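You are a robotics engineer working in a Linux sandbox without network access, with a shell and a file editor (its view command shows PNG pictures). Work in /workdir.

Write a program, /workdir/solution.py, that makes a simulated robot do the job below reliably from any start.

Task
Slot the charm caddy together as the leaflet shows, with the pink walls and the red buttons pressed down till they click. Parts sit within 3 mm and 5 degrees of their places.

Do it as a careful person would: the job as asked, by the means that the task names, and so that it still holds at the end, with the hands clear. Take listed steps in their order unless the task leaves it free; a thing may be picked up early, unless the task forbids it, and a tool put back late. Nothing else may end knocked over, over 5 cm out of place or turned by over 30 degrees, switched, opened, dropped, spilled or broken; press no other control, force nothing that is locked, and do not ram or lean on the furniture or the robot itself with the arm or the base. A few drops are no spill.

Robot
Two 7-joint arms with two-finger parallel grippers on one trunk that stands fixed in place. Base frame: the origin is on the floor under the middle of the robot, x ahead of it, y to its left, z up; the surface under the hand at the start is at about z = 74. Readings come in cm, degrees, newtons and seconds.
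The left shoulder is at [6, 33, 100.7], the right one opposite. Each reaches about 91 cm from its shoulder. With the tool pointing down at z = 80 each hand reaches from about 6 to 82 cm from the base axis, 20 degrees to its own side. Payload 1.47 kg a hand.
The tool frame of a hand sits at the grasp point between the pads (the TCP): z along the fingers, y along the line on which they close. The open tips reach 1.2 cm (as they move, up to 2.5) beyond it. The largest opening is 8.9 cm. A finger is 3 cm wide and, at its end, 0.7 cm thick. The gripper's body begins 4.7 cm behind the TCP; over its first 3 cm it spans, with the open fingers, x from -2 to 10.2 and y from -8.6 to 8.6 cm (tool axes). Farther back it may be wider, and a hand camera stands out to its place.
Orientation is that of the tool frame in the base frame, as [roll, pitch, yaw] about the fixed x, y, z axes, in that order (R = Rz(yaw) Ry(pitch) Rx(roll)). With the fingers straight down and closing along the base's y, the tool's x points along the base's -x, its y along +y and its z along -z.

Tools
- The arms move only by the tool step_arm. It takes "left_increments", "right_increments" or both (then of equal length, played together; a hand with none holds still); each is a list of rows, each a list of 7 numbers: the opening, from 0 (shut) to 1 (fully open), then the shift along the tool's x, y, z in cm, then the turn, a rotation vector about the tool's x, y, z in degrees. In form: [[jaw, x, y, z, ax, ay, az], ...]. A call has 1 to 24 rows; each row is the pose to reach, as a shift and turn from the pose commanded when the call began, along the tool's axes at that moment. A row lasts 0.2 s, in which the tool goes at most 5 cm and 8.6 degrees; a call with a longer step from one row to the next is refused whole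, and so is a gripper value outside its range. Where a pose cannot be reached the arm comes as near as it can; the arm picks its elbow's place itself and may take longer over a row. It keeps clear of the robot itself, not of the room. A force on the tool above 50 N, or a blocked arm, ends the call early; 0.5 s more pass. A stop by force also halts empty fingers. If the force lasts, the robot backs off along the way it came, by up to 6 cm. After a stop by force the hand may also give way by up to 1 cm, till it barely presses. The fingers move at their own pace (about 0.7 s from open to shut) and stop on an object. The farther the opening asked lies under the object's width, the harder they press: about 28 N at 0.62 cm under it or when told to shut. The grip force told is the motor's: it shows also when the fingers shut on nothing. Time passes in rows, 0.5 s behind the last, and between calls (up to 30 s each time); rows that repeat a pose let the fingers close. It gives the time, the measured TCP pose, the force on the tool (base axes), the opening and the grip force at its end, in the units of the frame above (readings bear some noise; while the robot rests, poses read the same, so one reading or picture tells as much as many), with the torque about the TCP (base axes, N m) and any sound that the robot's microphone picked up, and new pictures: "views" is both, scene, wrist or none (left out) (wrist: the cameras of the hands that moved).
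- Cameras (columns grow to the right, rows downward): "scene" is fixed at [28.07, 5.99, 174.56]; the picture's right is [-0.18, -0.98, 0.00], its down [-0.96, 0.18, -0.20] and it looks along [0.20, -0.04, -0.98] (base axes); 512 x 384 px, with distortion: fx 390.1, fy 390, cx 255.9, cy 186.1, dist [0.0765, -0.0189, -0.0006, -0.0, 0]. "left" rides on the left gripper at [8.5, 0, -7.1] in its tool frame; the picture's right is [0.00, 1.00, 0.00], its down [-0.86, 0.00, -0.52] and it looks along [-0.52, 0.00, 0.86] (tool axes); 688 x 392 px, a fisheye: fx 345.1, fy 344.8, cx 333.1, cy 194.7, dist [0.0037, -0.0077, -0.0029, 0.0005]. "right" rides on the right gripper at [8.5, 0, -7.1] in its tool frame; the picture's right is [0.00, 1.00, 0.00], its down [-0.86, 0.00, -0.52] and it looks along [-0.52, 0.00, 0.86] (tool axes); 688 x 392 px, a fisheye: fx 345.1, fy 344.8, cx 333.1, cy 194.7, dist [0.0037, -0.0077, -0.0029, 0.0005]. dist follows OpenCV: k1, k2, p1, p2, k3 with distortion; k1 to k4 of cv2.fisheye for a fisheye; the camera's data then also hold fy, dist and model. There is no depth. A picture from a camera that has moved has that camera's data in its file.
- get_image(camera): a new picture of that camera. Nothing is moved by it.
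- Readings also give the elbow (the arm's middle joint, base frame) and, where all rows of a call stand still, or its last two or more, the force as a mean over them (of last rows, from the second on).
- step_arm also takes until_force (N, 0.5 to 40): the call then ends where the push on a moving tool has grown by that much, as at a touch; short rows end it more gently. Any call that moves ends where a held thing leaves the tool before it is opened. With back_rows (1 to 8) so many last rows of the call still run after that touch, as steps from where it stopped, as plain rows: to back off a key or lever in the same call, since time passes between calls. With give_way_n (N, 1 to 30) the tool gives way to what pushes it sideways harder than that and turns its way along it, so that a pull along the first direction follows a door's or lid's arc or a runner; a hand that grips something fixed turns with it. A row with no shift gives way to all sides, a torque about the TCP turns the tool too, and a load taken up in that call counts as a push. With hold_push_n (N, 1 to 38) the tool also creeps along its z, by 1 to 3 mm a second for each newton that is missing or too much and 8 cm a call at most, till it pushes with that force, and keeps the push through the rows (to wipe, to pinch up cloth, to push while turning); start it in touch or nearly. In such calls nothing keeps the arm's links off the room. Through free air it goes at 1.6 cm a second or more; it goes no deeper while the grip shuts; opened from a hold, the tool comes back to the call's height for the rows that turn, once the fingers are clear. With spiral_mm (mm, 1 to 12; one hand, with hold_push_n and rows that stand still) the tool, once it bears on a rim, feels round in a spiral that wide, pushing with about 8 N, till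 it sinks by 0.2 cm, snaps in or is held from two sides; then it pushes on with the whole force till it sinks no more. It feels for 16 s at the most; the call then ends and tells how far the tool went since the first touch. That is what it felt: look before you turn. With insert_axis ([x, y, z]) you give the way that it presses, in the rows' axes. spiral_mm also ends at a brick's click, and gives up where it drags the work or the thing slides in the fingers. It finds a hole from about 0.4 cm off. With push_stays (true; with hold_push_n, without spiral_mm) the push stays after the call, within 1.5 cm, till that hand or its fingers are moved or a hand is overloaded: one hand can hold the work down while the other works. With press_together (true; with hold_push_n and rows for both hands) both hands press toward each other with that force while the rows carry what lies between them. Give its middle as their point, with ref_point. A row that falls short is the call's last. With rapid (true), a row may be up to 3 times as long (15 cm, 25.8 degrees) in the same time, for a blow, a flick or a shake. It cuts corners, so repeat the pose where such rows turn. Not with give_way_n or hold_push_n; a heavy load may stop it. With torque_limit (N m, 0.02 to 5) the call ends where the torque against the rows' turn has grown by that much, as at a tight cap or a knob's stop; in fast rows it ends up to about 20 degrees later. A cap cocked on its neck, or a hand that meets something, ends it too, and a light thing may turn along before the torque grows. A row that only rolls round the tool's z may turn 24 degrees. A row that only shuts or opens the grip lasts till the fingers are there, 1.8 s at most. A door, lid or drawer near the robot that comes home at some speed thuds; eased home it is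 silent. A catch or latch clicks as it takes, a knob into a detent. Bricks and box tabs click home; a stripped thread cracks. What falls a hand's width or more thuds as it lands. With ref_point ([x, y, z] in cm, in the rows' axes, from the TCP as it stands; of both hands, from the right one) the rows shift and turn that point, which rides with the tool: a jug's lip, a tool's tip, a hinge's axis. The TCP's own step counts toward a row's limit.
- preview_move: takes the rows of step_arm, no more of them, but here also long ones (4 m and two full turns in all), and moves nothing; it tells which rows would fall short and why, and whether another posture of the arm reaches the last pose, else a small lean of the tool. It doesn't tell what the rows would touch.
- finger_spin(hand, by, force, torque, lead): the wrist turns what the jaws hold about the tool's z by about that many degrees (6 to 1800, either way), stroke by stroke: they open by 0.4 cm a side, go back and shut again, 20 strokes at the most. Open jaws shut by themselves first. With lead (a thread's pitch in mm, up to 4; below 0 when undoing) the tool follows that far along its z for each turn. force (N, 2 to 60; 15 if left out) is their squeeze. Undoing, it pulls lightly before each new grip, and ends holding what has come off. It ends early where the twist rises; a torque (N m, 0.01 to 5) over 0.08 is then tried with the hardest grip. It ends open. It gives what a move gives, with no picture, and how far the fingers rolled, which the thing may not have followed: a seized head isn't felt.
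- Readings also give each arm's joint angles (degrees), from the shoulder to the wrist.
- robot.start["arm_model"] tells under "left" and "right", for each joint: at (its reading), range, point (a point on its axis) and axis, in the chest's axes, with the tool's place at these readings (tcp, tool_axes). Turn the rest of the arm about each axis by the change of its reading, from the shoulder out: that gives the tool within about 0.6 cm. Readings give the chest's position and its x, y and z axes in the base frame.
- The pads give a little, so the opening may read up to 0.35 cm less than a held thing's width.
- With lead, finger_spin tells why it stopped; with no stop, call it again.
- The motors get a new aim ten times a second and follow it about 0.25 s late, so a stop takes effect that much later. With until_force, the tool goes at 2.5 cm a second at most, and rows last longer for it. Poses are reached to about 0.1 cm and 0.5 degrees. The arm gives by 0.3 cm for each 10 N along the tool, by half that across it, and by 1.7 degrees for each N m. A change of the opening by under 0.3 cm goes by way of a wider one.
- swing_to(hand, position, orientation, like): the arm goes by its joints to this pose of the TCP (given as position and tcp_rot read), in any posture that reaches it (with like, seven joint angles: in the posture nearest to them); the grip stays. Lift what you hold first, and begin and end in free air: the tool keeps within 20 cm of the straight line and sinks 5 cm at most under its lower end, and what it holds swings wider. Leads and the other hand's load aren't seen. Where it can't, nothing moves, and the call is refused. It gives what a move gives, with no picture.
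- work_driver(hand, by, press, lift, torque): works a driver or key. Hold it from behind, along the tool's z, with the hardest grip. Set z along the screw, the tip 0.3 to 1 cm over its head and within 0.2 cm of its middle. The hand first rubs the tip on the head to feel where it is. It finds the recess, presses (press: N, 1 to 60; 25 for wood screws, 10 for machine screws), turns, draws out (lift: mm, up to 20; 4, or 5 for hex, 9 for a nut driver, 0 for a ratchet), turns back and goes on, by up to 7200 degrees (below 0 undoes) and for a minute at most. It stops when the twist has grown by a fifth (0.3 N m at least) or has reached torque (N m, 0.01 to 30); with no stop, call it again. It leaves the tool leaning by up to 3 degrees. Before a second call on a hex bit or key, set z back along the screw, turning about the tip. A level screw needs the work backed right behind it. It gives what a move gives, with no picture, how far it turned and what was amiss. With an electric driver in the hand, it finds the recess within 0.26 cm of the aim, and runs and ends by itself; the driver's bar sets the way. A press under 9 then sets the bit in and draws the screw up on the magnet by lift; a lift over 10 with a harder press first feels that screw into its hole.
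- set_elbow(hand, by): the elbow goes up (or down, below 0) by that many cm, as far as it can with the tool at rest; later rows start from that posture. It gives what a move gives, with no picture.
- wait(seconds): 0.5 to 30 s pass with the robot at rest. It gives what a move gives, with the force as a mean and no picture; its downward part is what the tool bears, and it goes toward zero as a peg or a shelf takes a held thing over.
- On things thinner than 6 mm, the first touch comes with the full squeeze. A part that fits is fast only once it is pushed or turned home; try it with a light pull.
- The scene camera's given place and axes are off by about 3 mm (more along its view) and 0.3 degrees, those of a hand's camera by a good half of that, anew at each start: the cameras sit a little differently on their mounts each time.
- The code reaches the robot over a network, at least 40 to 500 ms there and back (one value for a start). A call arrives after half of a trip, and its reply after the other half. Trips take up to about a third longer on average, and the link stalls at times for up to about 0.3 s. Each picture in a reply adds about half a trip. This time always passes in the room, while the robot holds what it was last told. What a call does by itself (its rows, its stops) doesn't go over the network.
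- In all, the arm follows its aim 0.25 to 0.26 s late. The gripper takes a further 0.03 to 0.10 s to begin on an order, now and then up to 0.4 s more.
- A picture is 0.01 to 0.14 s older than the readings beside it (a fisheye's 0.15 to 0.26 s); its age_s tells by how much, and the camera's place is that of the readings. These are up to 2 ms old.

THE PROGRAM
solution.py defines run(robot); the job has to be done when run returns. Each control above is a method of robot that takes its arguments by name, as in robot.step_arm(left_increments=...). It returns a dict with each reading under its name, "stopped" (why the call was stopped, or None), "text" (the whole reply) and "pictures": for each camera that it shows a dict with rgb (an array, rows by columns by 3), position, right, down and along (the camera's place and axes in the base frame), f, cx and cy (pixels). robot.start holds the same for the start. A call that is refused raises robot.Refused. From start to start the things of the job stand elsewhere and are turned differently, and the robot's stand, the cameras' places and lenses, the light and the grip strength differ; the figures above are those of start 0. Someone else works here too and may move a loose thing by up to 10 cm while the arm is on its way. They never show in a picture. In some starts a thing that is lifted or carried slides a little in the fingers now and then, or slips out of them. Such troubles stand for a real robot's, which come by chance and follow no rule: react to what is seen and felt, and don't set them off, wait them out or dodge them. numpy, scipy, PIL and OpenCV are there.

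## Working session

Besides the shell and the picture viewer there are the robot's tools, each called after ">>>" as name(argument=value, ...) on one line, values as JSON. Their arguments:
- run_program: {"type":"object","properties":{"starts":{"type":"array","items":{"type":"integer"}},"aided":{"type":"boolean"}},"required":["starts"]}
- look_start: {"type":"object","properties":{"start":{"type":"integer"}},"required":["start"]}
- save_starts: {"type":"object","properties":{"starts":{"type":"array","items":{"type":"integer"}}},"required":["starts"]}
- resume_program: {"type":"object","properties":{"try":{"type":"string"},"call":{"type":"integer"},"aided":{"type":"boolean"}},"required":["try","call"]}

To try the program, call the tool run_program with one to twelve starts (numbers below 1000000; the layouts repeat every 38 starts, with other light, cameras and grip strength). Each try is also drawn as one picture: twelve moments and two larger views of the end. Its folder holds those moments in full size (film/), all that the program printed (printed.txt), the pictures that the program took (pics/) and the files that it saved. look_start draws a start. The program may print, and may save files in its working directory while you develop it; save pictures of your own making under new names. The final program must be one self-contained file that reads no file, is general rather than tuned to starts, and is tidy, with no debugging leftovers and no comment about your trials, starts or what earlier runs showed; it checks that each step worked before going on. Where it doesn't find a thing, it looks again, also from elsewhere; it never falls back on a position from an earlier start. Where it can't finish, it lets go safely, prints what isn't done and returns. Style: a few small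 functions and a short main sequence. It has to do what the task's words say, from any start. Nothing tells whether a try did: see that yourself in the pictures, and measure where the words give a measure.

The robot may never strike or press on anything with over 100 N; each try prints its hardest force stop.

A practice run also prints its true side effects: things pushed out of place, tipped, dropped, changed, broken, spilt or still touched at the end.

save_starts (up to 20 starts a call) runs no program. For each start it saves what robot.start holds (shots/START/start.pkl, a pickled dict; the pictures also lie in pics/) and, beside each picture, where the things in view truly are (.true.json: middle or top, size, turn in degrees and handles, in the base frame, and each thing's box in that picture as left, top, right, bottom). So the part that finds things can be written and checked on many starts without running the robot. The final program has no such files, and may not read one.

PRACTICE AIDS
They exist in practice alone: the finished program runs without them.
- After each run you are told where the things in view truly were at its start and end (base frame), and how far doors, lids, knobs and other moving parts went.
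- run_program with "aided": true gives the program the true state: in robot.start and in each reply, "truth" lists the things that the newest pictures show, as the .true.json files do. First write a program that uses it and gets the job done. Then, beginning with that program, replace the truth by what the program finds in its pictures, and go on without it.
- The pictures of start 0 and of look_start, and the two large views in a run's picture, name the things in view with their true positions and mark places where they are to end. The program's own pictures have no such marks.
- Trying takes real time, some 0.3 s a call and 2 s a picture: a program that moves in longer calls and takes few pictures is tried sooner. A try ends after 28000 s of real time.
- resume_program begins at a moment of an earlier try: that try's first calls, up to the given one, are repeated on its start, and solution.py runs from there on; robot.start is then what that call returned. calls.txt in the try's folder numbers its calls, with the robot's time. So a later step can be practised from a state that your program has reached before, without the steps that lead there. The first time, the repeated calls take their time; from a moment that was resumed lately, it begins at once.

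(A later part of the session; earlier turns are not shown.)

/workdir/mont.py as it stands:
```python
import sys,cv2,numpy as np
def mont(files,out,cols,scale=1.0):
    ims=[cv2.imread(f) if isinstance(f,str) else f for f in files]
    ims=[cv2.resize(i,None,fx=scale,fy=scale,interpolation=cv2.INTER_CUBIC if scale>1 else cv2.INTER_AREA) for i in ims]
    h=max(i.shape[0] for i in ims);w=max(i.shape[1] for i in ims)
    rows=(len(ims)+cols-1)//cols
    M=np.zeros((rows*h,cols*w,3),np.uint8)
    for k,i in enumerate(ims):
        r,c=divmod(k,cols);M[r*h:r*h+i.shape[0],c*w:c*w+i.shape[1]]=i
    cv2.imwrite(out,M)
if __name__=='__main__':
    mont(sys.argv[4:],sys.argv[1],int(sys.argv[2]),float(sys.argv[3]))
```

View /workdir/v/a.png

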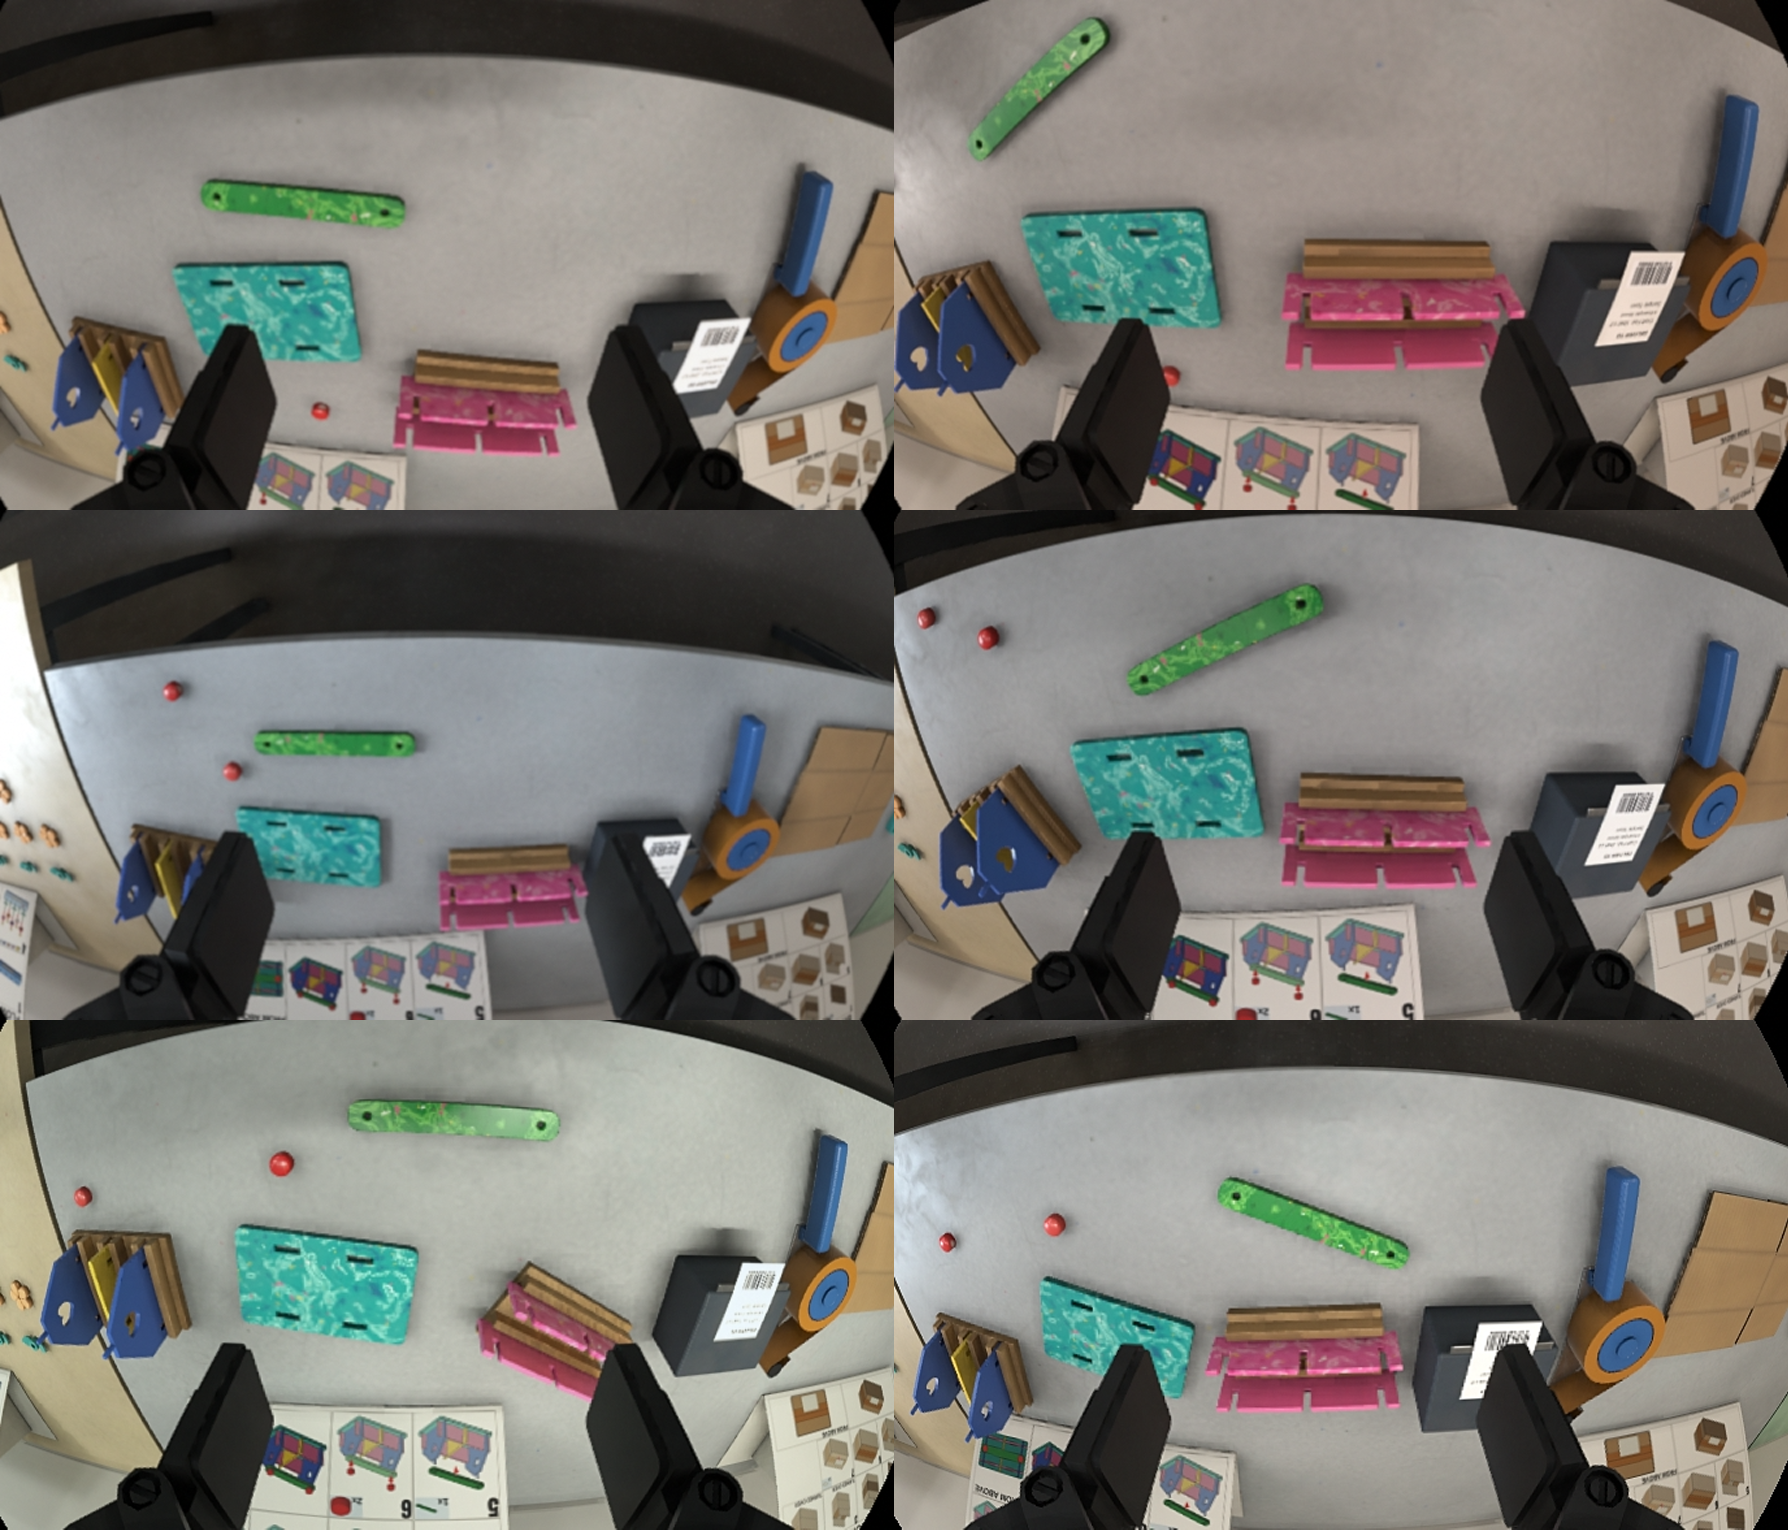

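View /workdir/v/b.png

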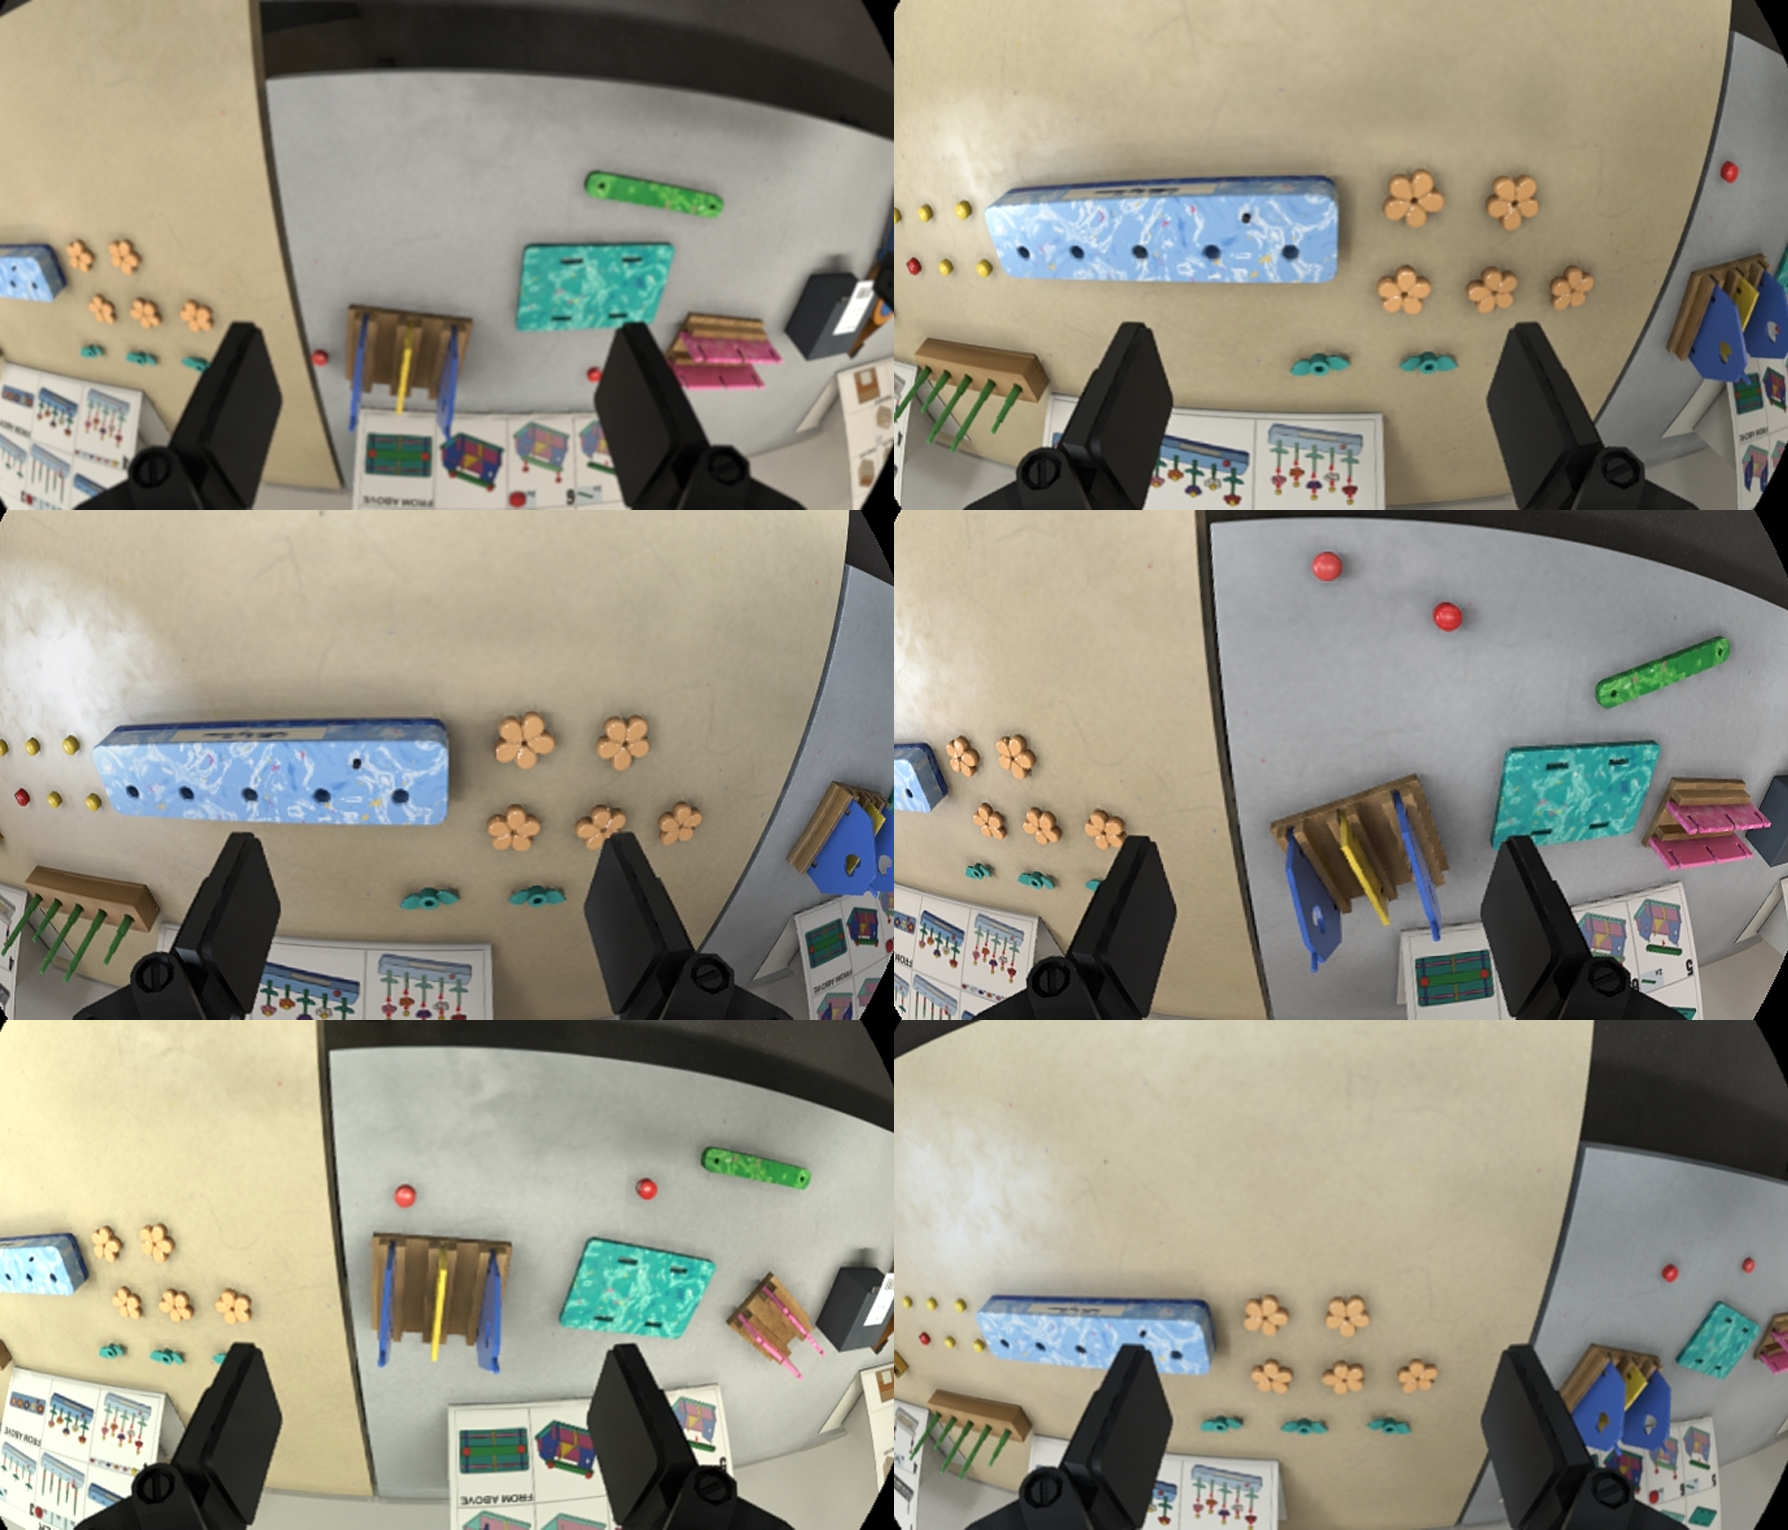

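```bash
cd /workdir; mkdir -p dev; cat > dev/lib0.py <<'E'
import numpy as np, cv2, pickle
from scipy.spatial.transform import Rotation as Rot

def unit(v):
    v=np.asarray(v,float); return v/np.linalg.norm(v)
def Rz(d): return Rot.from_euler('z',d,degrees=True).as_matrix()
def Ry(d): return Rot.from_euler('y',d,degrees=True).as_matrix()
def Rx(d): return Rot.from_euler('x',d,degrees=True).as_matrix()
DOWN=np.diag([-1.,1,-1])
def down(yaw,tilt=0): return Rz(yaw)@DOWN@Ry(tilt)
SHOTS=[]
class Hand:
    def __init__(s,robot,name,st):
        s.r=robot;s.n=name;s.st=st;s.jaw=min(1,st['last'][name+'_finger_gap']/8.9)
    @property
    def p(s): return np.array(s.st['last'][s.n+'_position'],float)
    @property
    def R(s): return Rot.from_euler('xyz',s.st['last'][s.n+'_tcp_rot'],degrees=True).as_matrix()
    def get(s,k): return s.st['last'][s.n+'_'+k]
    def call(s,rows,**k):
        k.setdefault('views','none')
        r=s.r.step_arm(**{s.n+'_increments':[list(map(float,x)) for x in rows]},**k)
        s.st['last']=r
        if r['stopped']: print(s.n,'STOPPED',r['stopped'])
        return r
    def move(s,p=None,R=None,jaw=None,v=3.,w=8.,hold=0,**k):
        if jaw is not None: s.jaw=jaw
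        p=s.p if p is None else np.asarray(p,float); R=s.R if R is None else R
        while True:
            d=s.R.T@(p-s.p); a=Rot.from_matrix(s.R.T@R).as_rotvec(degrees=True)
            n=max(1,int(np.ceil(max(np.linalg.norm(d)/v,np.linalg.norm(a)/w))))
            rows=[[s.jaw,*(d*i/n),*(a*i/n)] for i in range(1,n+1)]
            rows+= [rows[-1]]*hold
            r=s.call(rows[:24],**k)
            if len(rows)<=24 or r['stopped']: break
            s.cnt=getattr(s,'cnt',0)+1
            if s.cnt>200: break
        e=np.linalg.norm(p-s.p); ea=np.linalg.norm(Rot.from_matrix(s.R.T@R).as_rotvec(degrees=True))
        print(s.n,'move',np.round(p,2),'err',np.round(s.p-p,2),'%.2f'%ea,'J',s.get('joint angles'),'F',s.get('force'))
        return r
    def swing(s,p,R,like=None):
        k={} if like is None else dict(like=list(map(float,like)))
        r=s.r.swing_to(hand=s.n,position=list(map(float,p)),orientation=list(map(float,Rot.from_matrix(R).as_euler('xyz',degrees=True))),**k)
        s.st['last']=r
        print(s.n,'swing',np.round(p,2),'err',np.round(s.p-p,2),'J',s.get('joint angles'))
        return r
    def look(s,tag='',cam=None):
        cam=cam or s.n
        r=s.r.get_image(camera=cam)
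        pic=r['pictures'][cam]
        SHOTS.append(dict(tag=tag,cam=cam,pic=pic,truth=r.get('truth'),last={k:v for k,v in s.st['last'].items() if k not in('pictures','truth')}))
        pickle.dump(SHOTS,open('shots.pkl','wb'))
        return pic
CAM=np.array([8.5,0,-7.1]); ALONG=unit([-.52,0,.86])
def aim(target,R,dist):
    return np.asarray(target,float)-R@(CAM+ALONG*dist)
def things(r,name): return [t for t in (r['truth']['things'] if isinstance(r['truth'],dict) else r['truth']) if t['name']==name]
E
cat > dev/e1.py <<'E'
def run(robot):
    st={'last':robot.start}
    L=Hand(robot,'left',st);R=Hand(robot,'right',st)
    print(robot.start['truth'])
    r=robot.get_image(camera='left'); print(r.keys()); print(r['text'])
    R.move([35,-35,107])
    # leaflet
    Rl=down(0,-20)
    for tgt,d in [([84,13,86],34),([81,26,80],22),([81,16,80],22),([81,6,80],22),([81,-2,80],22),([88,-2,90],22),([88,7,90],22),([88,17,90],22)]:
        p=aim(tgt,Rl,d)
        print(p)
        L.move(p,Rl,hold=1); L.look('leaflet')
    L.move([55,10,100],down(0))
    # floor
    Rf=down(0,25)
    L.move(aim([63.8,2.7,75],Rf,24),Rf,hold=1); L.look('floor')
    L.move([55,10,100],down(0))
    L.move([59.1,15.4,82],down(0),hold=1); L.look('button')
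    L.move([52,20,95],down(0))
    Rw=down(6,-15)
    L.move(aim([60.6,28.9,79],Rw,22),Rw,hold=1); L.look('wall')
    L.move([45,30,100],down(0))
    R.move([50,-30,100],down(0))
    Re=down(87,-15)
    R.move(aim([55,-19.6,81],Re,27),Re,hold=1); R.look('end')
    # gripper
    R.move([45,-12,100],down(0),jaw=0.3,hold=2)
    Rg=down(180,-55)
    r=robot.preview_move(left_increments=[[1,0,0,0,0,0,-170]]); print(r['text'])
    r=robot.preview_move(left_increments=[[1,0,0,0,0,0,170]]); print(r['text'])
    R.move([45,-12,100],down(90),jaw=0.3,hold=2)
    Rg=down(-90,-50)
    L.move([45,20,100],down(0))
    try:
        L.swing(aim([45,-12,103],Rg,32),Rg)
    except robot.Refused as e: print(e)
    for j in (0.3,0.0,1.0,0.15):
        R.move(jaw=j,hold=4); print(R.get('finger_gap')); L.look('grip%.2f'%j)
E
cat dev/lib0.py dev/e1.py > solution.py; python3 -c "
exec(open('dev/lib0.py').read())
for t in (-20,0,25): print(down(0,t)@ALONG, down(0,t)[:,2])"
```

```text
[ 0.77889271  0.         -0.62715719] [ 0.34202014  0.         -0.93969262]
[ 0.51741934  0.         -0.85573198] [ 0.  0. -1.]
[ 0.10729321  0.         -0.99422742] [-0.42261826  0.         -0.90630779]
```

```bash
cd /workdir; sed -i 's/(\[88,-2,90\],22),(\[88,7,90\],22),(\[88,17,90\],22)/([84,-2,92],22),([84,8,92],22),([85,18,92],22)/' dev/e1.py; cat dev/lib0.py dev/e1.py > solution.py
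```

```text
(no output)
```

>>> run_program(starts=[0], aided=true)

```text
start 0: the program ran to its end; ended at 66 s after 45 calls; force stops 0; side effects: none; picture: runs/004_start0/film.png
truly, at the start (base frame, cm): caddy floor middle [63.8, 2.7, 74.5], turned 169.0 degrees; divider middle [55.3, -14.6, 77.7], turned -93.0 degrees; end wall middle [55.0, -19.6, 81.3], turned -93.0 degrees; end wall middle [55.6, -9.6, 81.3], turned -93.0 degrees; handle bar middle [39.8, 1.0, 74.5], turned -72.0 degrees; long wall middle [60.6, 28.9, 78.1], turned -84.0 degrees; long wall middle [65.6, 29.4, 78.1], turned -84.0 degrees; locking button middle [70.2, 15.9, 74.7], turned 99.0 degrees; locking button middle [59.1, 15.4, 74.7], turned -84.0 degrees; slotted block middle [63.1, 29.1, 75.5], turned -84.0 degrees; address label middle [57.3, 50.5, 81.5], turned -90.0 degrees; label feeder middle [61.1, 50.5, 77.7], turned -90.0 degrees; slotted block middle [55.3, -14.6, 75.5], turned -3.0 degrees; blue tape gun middle [54.9, 65.4, 76.9], turned 10.0 degrees; leaflet middle [87.1, 13.0, 87.3], turned -93.0 degrees
truly, at the end (base frame, cm): caddy floor middle [63.8, 2.7, 74.5], turned 169.0 degrees; divider middle [55.3, -14.6, 77.7], turned -93.0 degrees; end wall middle [55.0, -19.6, 81.3], turned -93.0 degrees; end wall middle [55.6, -9.6, 81.3], turned -93.0 degrees; handle bar middle [39.8, 1.0, 74.5], turned -72.0 degrees; long wall middle [60.6, 28.9, 78.1], turned -84.0 degrees; long wall middle [65.6, 29.4, 78.1], turned -84.0 degrees; locking button middle [70.2, 15.9, 74.7], turned 99.0 degrees; slotted block middle [55.3, -14.6, 75.5], turned -3.0 degrees; flower head middle [62.2, -40.5, 74.6], turned -28.0 degrees; slotted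 block middle [63.1, 29.1, 75.5], turned -84.0 degrees
.7, -0.6]
[ 78.28009067  18.         102.03281188]
left move [ 78.28  18.   102.03] err [ 0.13  0.   -0.07] 0.22 J [15.9, 42.2, -5.6, 54.7, -0.5, 63.4, -167.4] F [0.3, -0.5, -1.1]
left move [ 55.  10. 100.] err [-0.11 -0.06  0.08] 0.10 J [24.7, 12.5, 0.7, 95.9, -0.3, 71.6, -154.6] F [0.3, 0.5, 0.2]
left move [65.93  2.7  88.83] err [-3.4   2.29  3.29] 7.30 J [23.4, 65.2, 0.2, 21.8, 7.1, 109.2, -155.3] F [0.6, -1.0, -0.7]
left move [ 55.  10. 100.] err [ 0.03 -0.03 -0.02] 0.30 J [22.8, 12.7, 2.7, 95.8, -0.6, 71.4, -154.2] F [0.4, -0.3, 0.0]
left move [59.1 15.4 82. ] err [-0.06 -0.08 -0.13] 0.22 J [16.8, 27.3, 1.8, 105.9, -1.0, 47.1, -160.8] F [0.2, -0.7, -0.1]
left move [52. 20. 95.] err [ 0.03  0.   -0.02] 0.14 J [13.7, 2.7, 2.1, 116.7, 0.0, 60.6, -164.1] F [-0.3, 0.6, -1.1]
left move [54.81 28.29 89.58] err [0.04 0.03 0.19] 0.32 J [8.7, 0.5, -2.5, 133.5, -5.8, 31.5, -163.5] F [-0.4, -0.7, -0.6]
left move [ 45.  30. 100.] err [-0.07  0.05 -0.06] 0.50 J [9.0, -16.7, -4.1, 128.7, -1.6, 67.5, -174.2] F [-0.4, 0.3, 0.8]
right move [ 50. -30. 100.] err [ 0.08  0.   -0.02] 0.10 J [45.2, -8.2, -39.1, 118.3, -5.6, 68.3, -171.6] F [-0.2, -0.2, 0.6]
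right move [ 54.51 -29.01  95.04] err [-1.82 -0.49  2.14] 36.23 J [130.0, -109.5, -43.3, 113.4, -90.0, 130.6, -175.4] F [0.0, 0.8, 0.1]
right move [ 45. -12. 100.] err [0.05 0.15 0.04] 0.30 J [146.2, -88.8, -54.0, 110.5, -74.2, 122.8, -98.4] F [-0.7, -0.8, 0.0]
every row is in reach
left hand would fall short: row 1 (row 1: joint 2, 7 at its end (1 is at the shoulder); short by 0.0 cm and 104.0 degrees; another posture of the arm reaches the last pose)
right move [ 45. -12. 100.] err [-0.01 -0.01 -0.08] 9.60 J [160.4, -104.4, -39.4, 110.4, -87.6, 141.9, -175.3] F [0.3, 0.2, 0.6]
left move [ 45.  20. 100.] err [ 0.02 -0.18 -0.04] 0.14 J [14.8, -12.3, 3.6, 124.6, 0.9, 67.6, -162.0] F [0.7, 0.3, 0.1]
left swing [ 45.     8.72 109.87] err [ 0.02 -0.05 -0.02] J [0.0, -15.7, 9.4, 124.2, 55.5, 72.2, 80.3]
right move [ 45.   -12.02  99.93] err [0. 0. 0.] 0.00 J [160.4, -104.3, -39.5, 110.3, -87.6, 141.9, -175.2] F [-0.1, -0.3, -0.1]
2.7
right move [ 45.   -12.02  99.93] err [0. 0. 0.] 0.00 J [160.4, -104.3, -39.5, 110.3, -87.6, 141.9, -175.2] F [-0.1, -0.2, -0.1]
0.0
right move [ 45.   -12.02  99.93] err [0. 0. 0.] 0.00 J [160.4, -104.3, -39.5, 110.3, -87.6, 141.9, -175.2] F [0.1, -0.5, -0.1]
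8.86
right move [ 45.   -12.02  99.93] err [0. 0. 0.] 0.00 J [160.4, -104.3, -39.5, 110.3, -87.6, 141.9, -175.2] F [0.6, -0.3, 0.2]
1.36
```

```bash
cd /workdir; ls runs/004_start0 runs/004_start0/pics | head -60; head -c 2500 runs/004_start0/printed.txt | cut -c1-400; cat > dev/sh.py <<'E'
import sys,pickle,cv2,numpy as np
sys.path.insert(0,'/workdir')
from mont import mont
S=pickle.load(open(sys.argv[1]+'/shots.pkl','rb'))
idx=[int(i) for i in sys.argv[4].split(',')]
ims=[S[i]['pic']['rgb'][:,:,::-1].copy() for i in idx]
if len(sys.argv)>5: ims=[cv2.rotate(i,cv2.ROTATE_180) for i in ims]
mont(ims,'/workdir/v/a.png',int(sys.argv[2]),float(sys.argv[3]))
E
python3 dev/sh.py runs/004_start0 2 1.2 0,1,2,4,5,7 r
```

```text
runs/004_start0:
calls.txt
film
film.png
pics
printed.txt
shots.pkl
solution.py

runs/004_start0/pics:
000_left.json
000_left.png
000_right.json
000_right.png
000_scene.json
000_scene.png
001_left.json
001_left.png
005_left.json
005_left.png
007_left.json
007_left.png
009_left.json
009_left.png
012_left.json
012_left.png
014_left.json
014_left.png
016_left.json
016_left.png
019_left.json
019_left.png
021_left.json
021_left.png
025_left.json
025_left.png
029_left.json
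029_left.png
032_left.json
032_left.png
038_right.json
038_right.png
048_left.json
048_left.png
050_left.json
050_left.png
053_left.json
053_left.png
055_left.json
055_left.png
[{'name': 'caddy floor', 'centre': [63.8, 2.7, 74.5], 'size': [18.0, 11.6, 1.0], 'yaw': 169.0, 'tilt': 0, 'foot_top_z': [74.0, 75.0]}, {'name': 'divider', 'centre': [55.3, -14.6, 77.7], 'size': [0.6, 11.2, 5.0], 'yaw': -93.0, 'tilt': 0, 'foot_top_z': [75.2, 80.2]}, {'name': 'end wall', 'centre': [55.0, -19.6, 81.3], 'size': [0.6, 11.2, 12.2], 'yaw': -93.0, 'tilt': 0, 'foot_top_z': [75.2, 87.4]}, {
dict_keys(['stopped', 'text', 'taken', 'truth', 'pictures'])
taken
right move [ 35. -35. 107.] err [-0.14  0.    0.01] 0.22 J [35.9, -43.3, -26.5, 131.8, -17.7, 88.4, -163.6] F [-0.1, 0.5, -0.1]
[ 67.93337814  13.         103.5586982 ]
left move [ 67.93  13.   103.56] err [-0.02 -0.04 -0.16] 0.10 J [60.3, 28.5, -52.6, 86.0, 20.5, 57.0, -173.1] F [-0.1, -0.3, 0.1]
[74.28009067 26.         90.03281188]
left move [74.28 26.   90.03] err [0.09 0.04 0.22] 0
```

View /workdir/v/a.png

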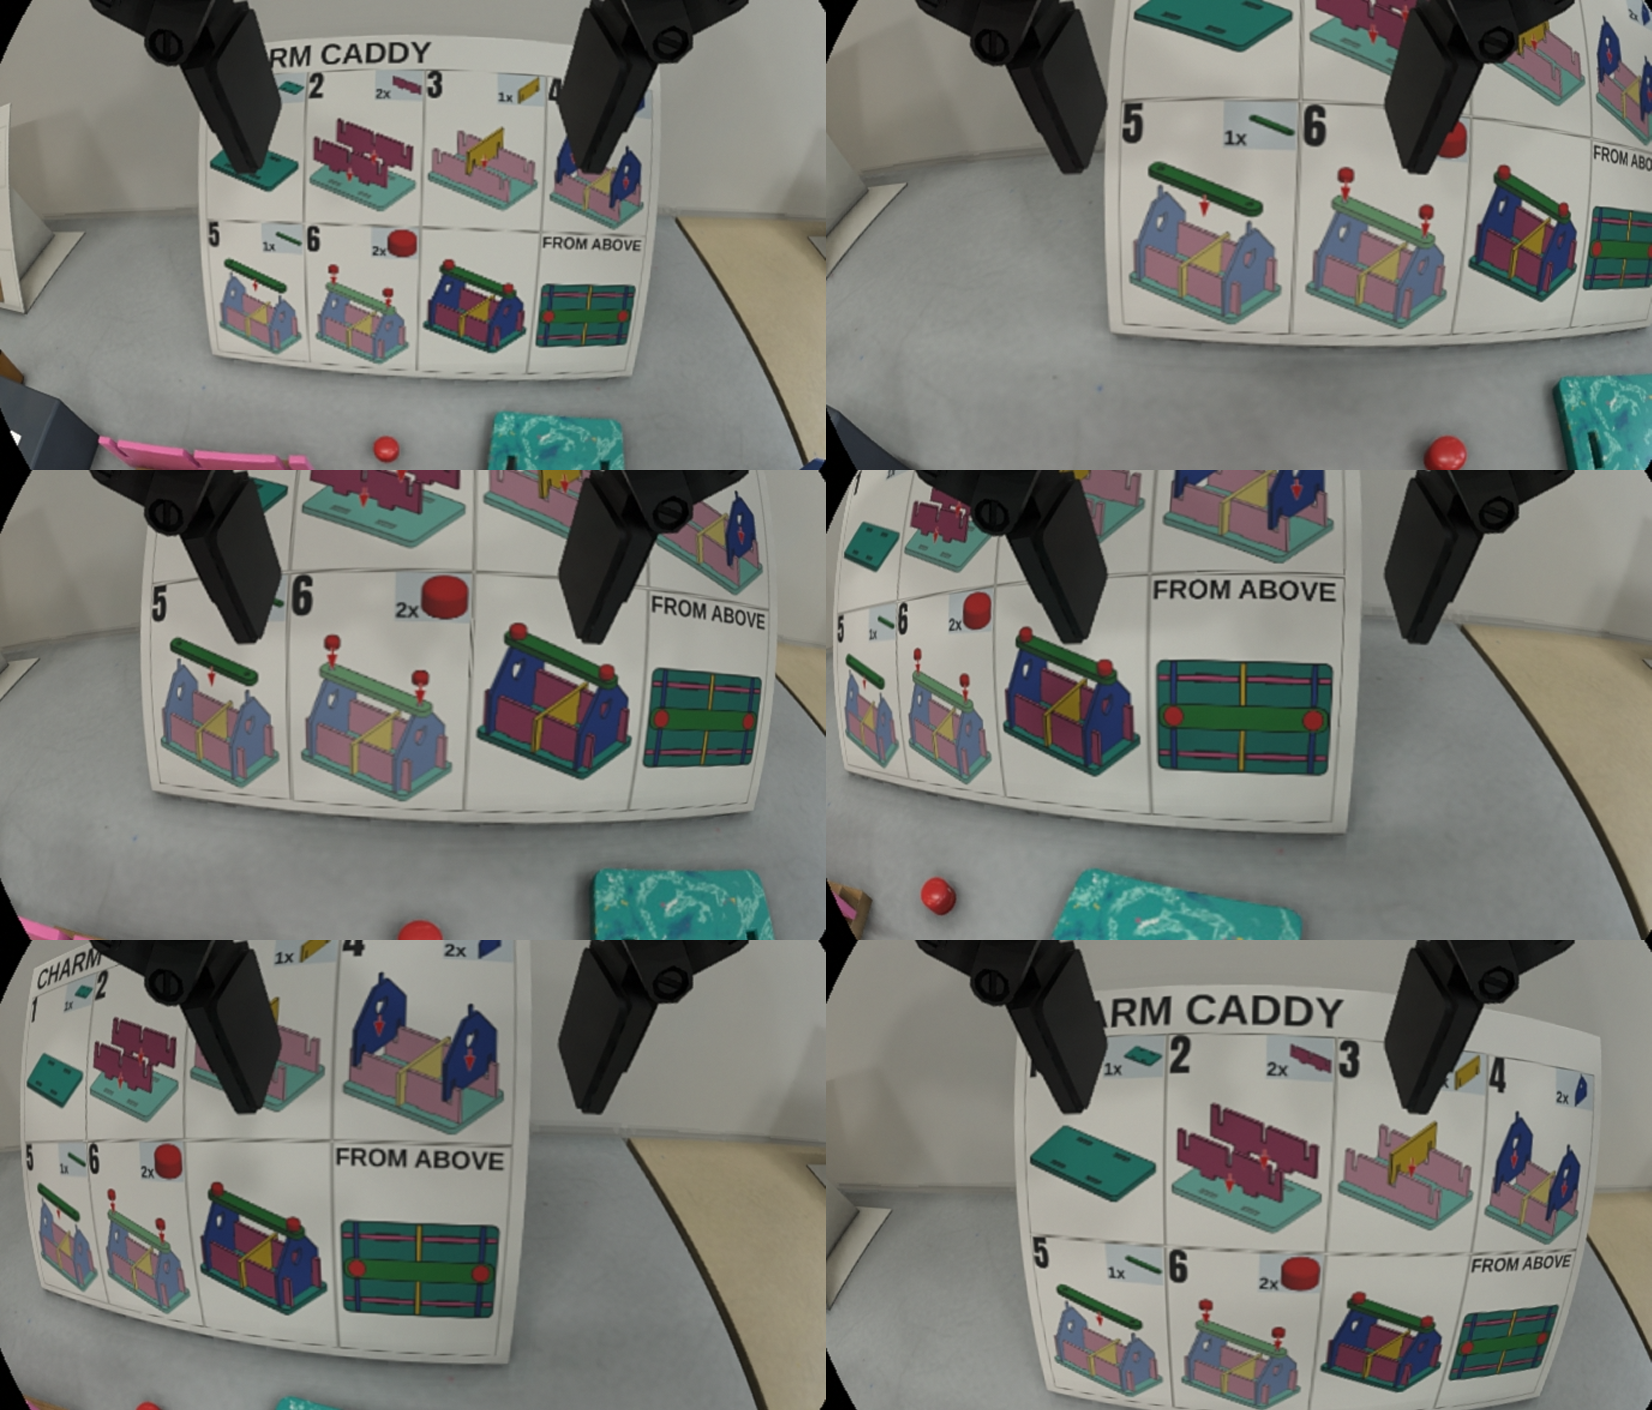

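```bash
cd /workdir; python3 dev/sh.py runs/004_start0 2 1.2 8,9,10,11,12,14 r
```

```text
(no output)
```

View /workdir/v/a.png

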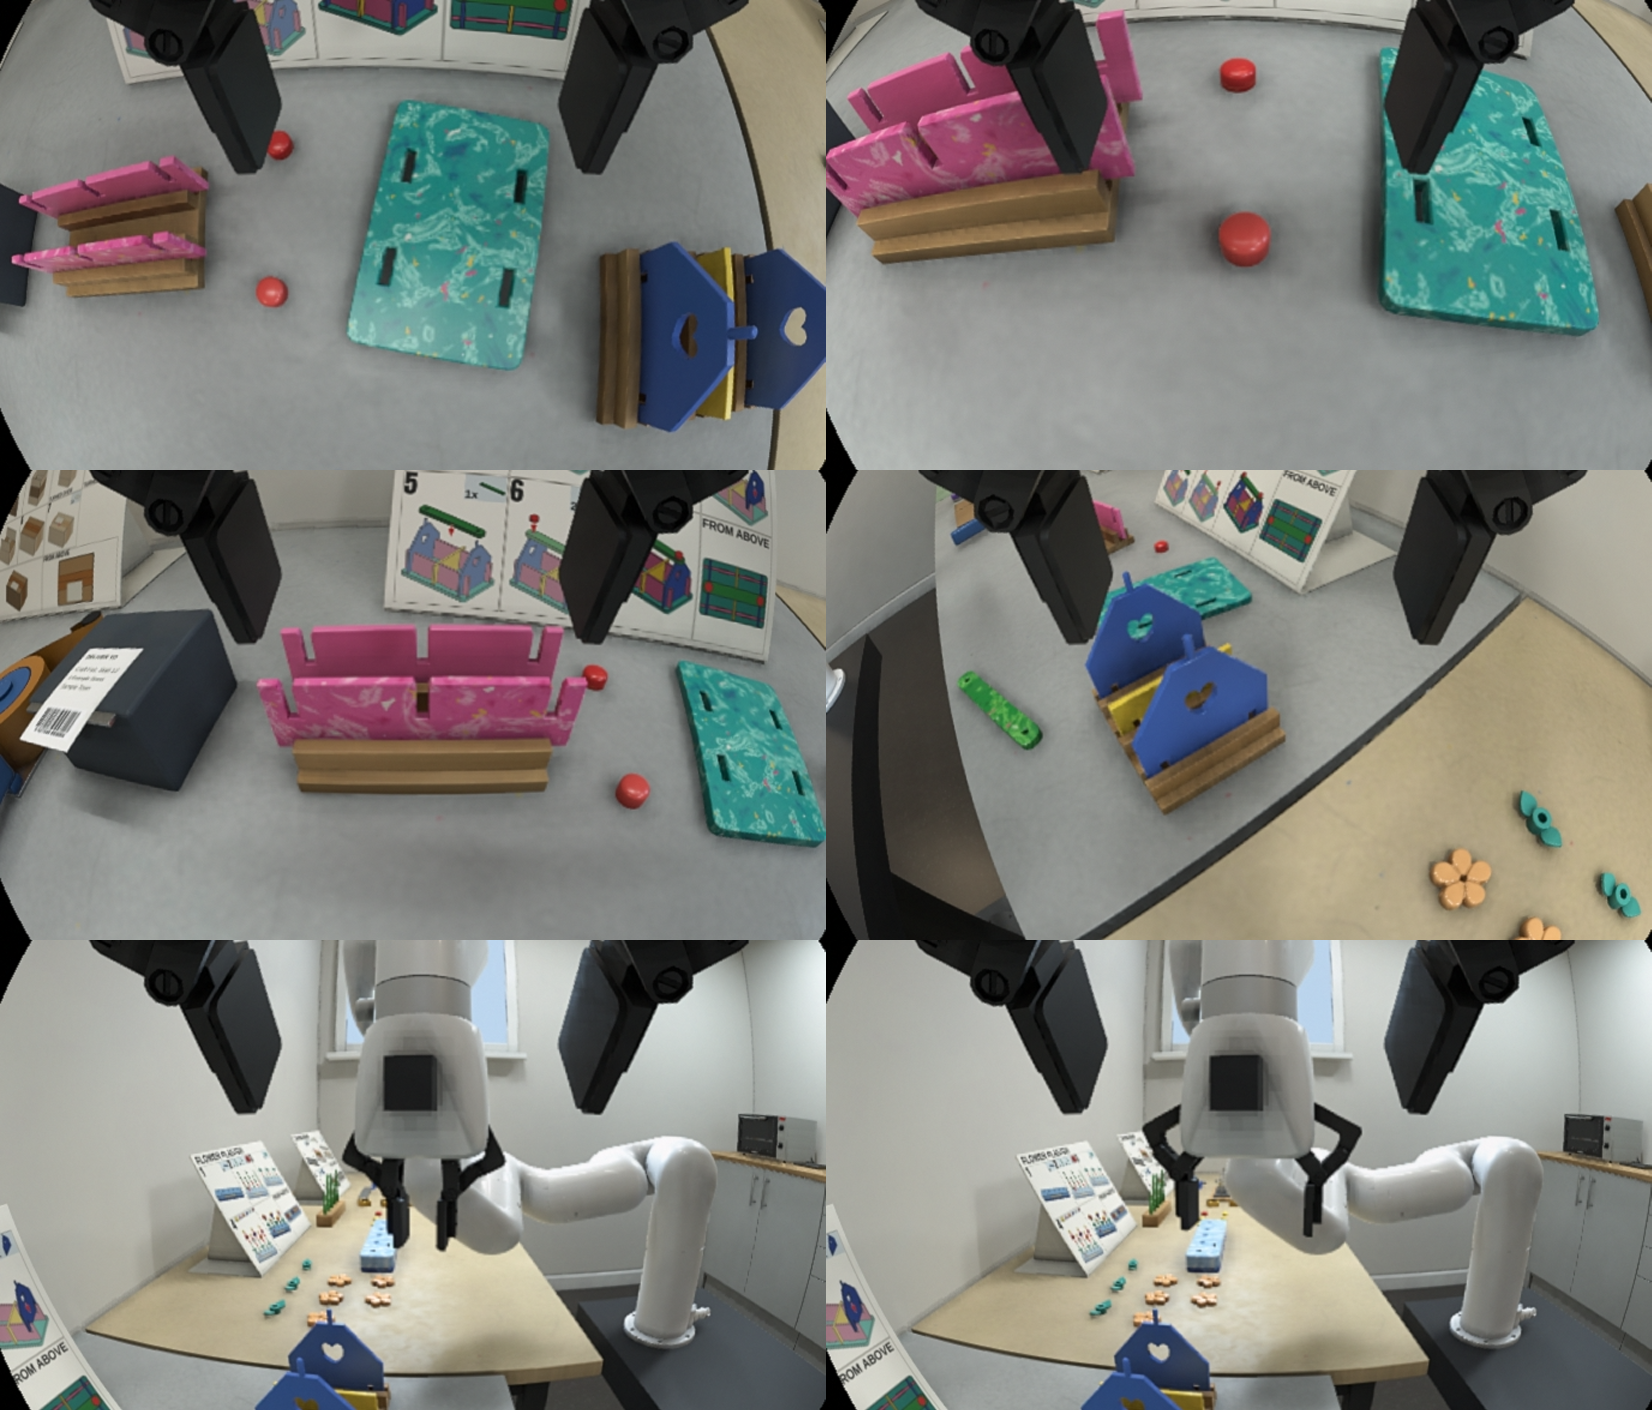

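```bash
cd /workdir; cat > dev/geo.py <<'E'
import numpy as np,cv2,pickle,sys
sys.path.insert(0,'/workdir')
exec(open('/workdir/dev/lib0.py').read())
from mont import mont
def project(pic,P):
    P=np.asarray(P,float); d=P-np.asarray(pic['position'])
    x=d@np.asarray(pic['right']);y=d@np.asarray(pic['down']);z=d@np.asarray(pic['along'])
    k=pic['dist']
    if pic['model']=='fisheye':
        r=np.hypot(x,y)+1e-12;t=np.arctan2(r,z);t2=t*t
        s=t*(1+t2*(k[0]+t2*(k[1]+t2*(k[2]+t2*k[3]))))/r
        u,v=x*s,y*s
    else:
        a,b=x/z,y/z;r2=a*a+b*b;s=1+r2*(k[0]+r2*(k[1]+r2*k[4]))
        u=a*s+2*k[2]*a*b+k[3]*(r2+2*a*a);v=b*s+k[2]*(r2+2*b*b)+2*k[3]*a*b
    return np.stack([pic['cx']+pic['f']*u,pic['cy']+pic['fy']*v],-1)
def ortho(pic,o,ex,ey,xr,yr,ppc=40,grid=True):
    xs=np.arange(xr[0],xr[1],1/ppc);ys=np.arange(yr[1],yr[0],-1/ppc)
    P=np.asarray(o)+xs[None,:,None]*np.asarray(ex)+ys[:,None,None]*np.asarray(ey)
    uv=project(pic,P).astype(np.float32)
    im=cv2.remap(pic['rgb'][:,:,::-1].copy(),uv[...,0],uv[...,1],cv2.INTER_CUBIC)
    if grid:
        o=im.copy()
        for x in range(int(np.ceil(xr[0])),int(xr[1])+1):
            c=int(round((x-xr[0])*ppc));cv2.line(o,(c,0),(c,im.shape[0]),(255,255,255),1);cv2.putText(im,str(x),(c+2,12),0,.4,(0,255,255))
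        for y in range(int(np.ceil(yr[0])),int(yr[1])+1):
            r=int(round((yr[1]-y)*ppc));cv2.line(o,(0,r),(im.shape[1],r),(255,255,255),1);cv2.putText(im,str(y),(2,r-2),0,.4,(0,255,255))
        im=cv2.addWeighted(im,.75,o,.25,0)
    return im
def load(d): return pickle.load(open(f'/workdir/runs/{d}/shots.pkl','rb'))
E
python3 - <<'E'
exec(open('/workdir/dev/geo.py').read())
S=load('004_start0')
a=ortho(S[8]['pic'],[63.8,2.7,75],Rz(169)[:,0],Rz(169)[:,1],(-10,10),(-7,7))
R=Rz(-84);b=ortho(S[10]['pic'],np.array([60.6,28.9,75.2])-.3*R[:,1],R[:,0],[0,0,1],(-10,10),(-2,8))
R=Rz(-3);c=ortho(S[11]['pic'],np.array([55,-19.6,75.2])-.3*R[:,1],R[:,0],[0,0,1],(-10,10),(-1,13))
l=S[12]['last'];Rr=Rot.from_euler('xyz',l['right_tcp_rot'],degrees=True).as_matrix()
d=ortho(S[15]['pic'],l['right_position'],Rr[:,1],-Rr[:,2],(-10,10),(-3,11))
print(l['right_tcp_rot'])
mont([a,b,c,d],'v/a.png',2,1)
E
```

```text
[-179.8, 0.1, -99.8]
```

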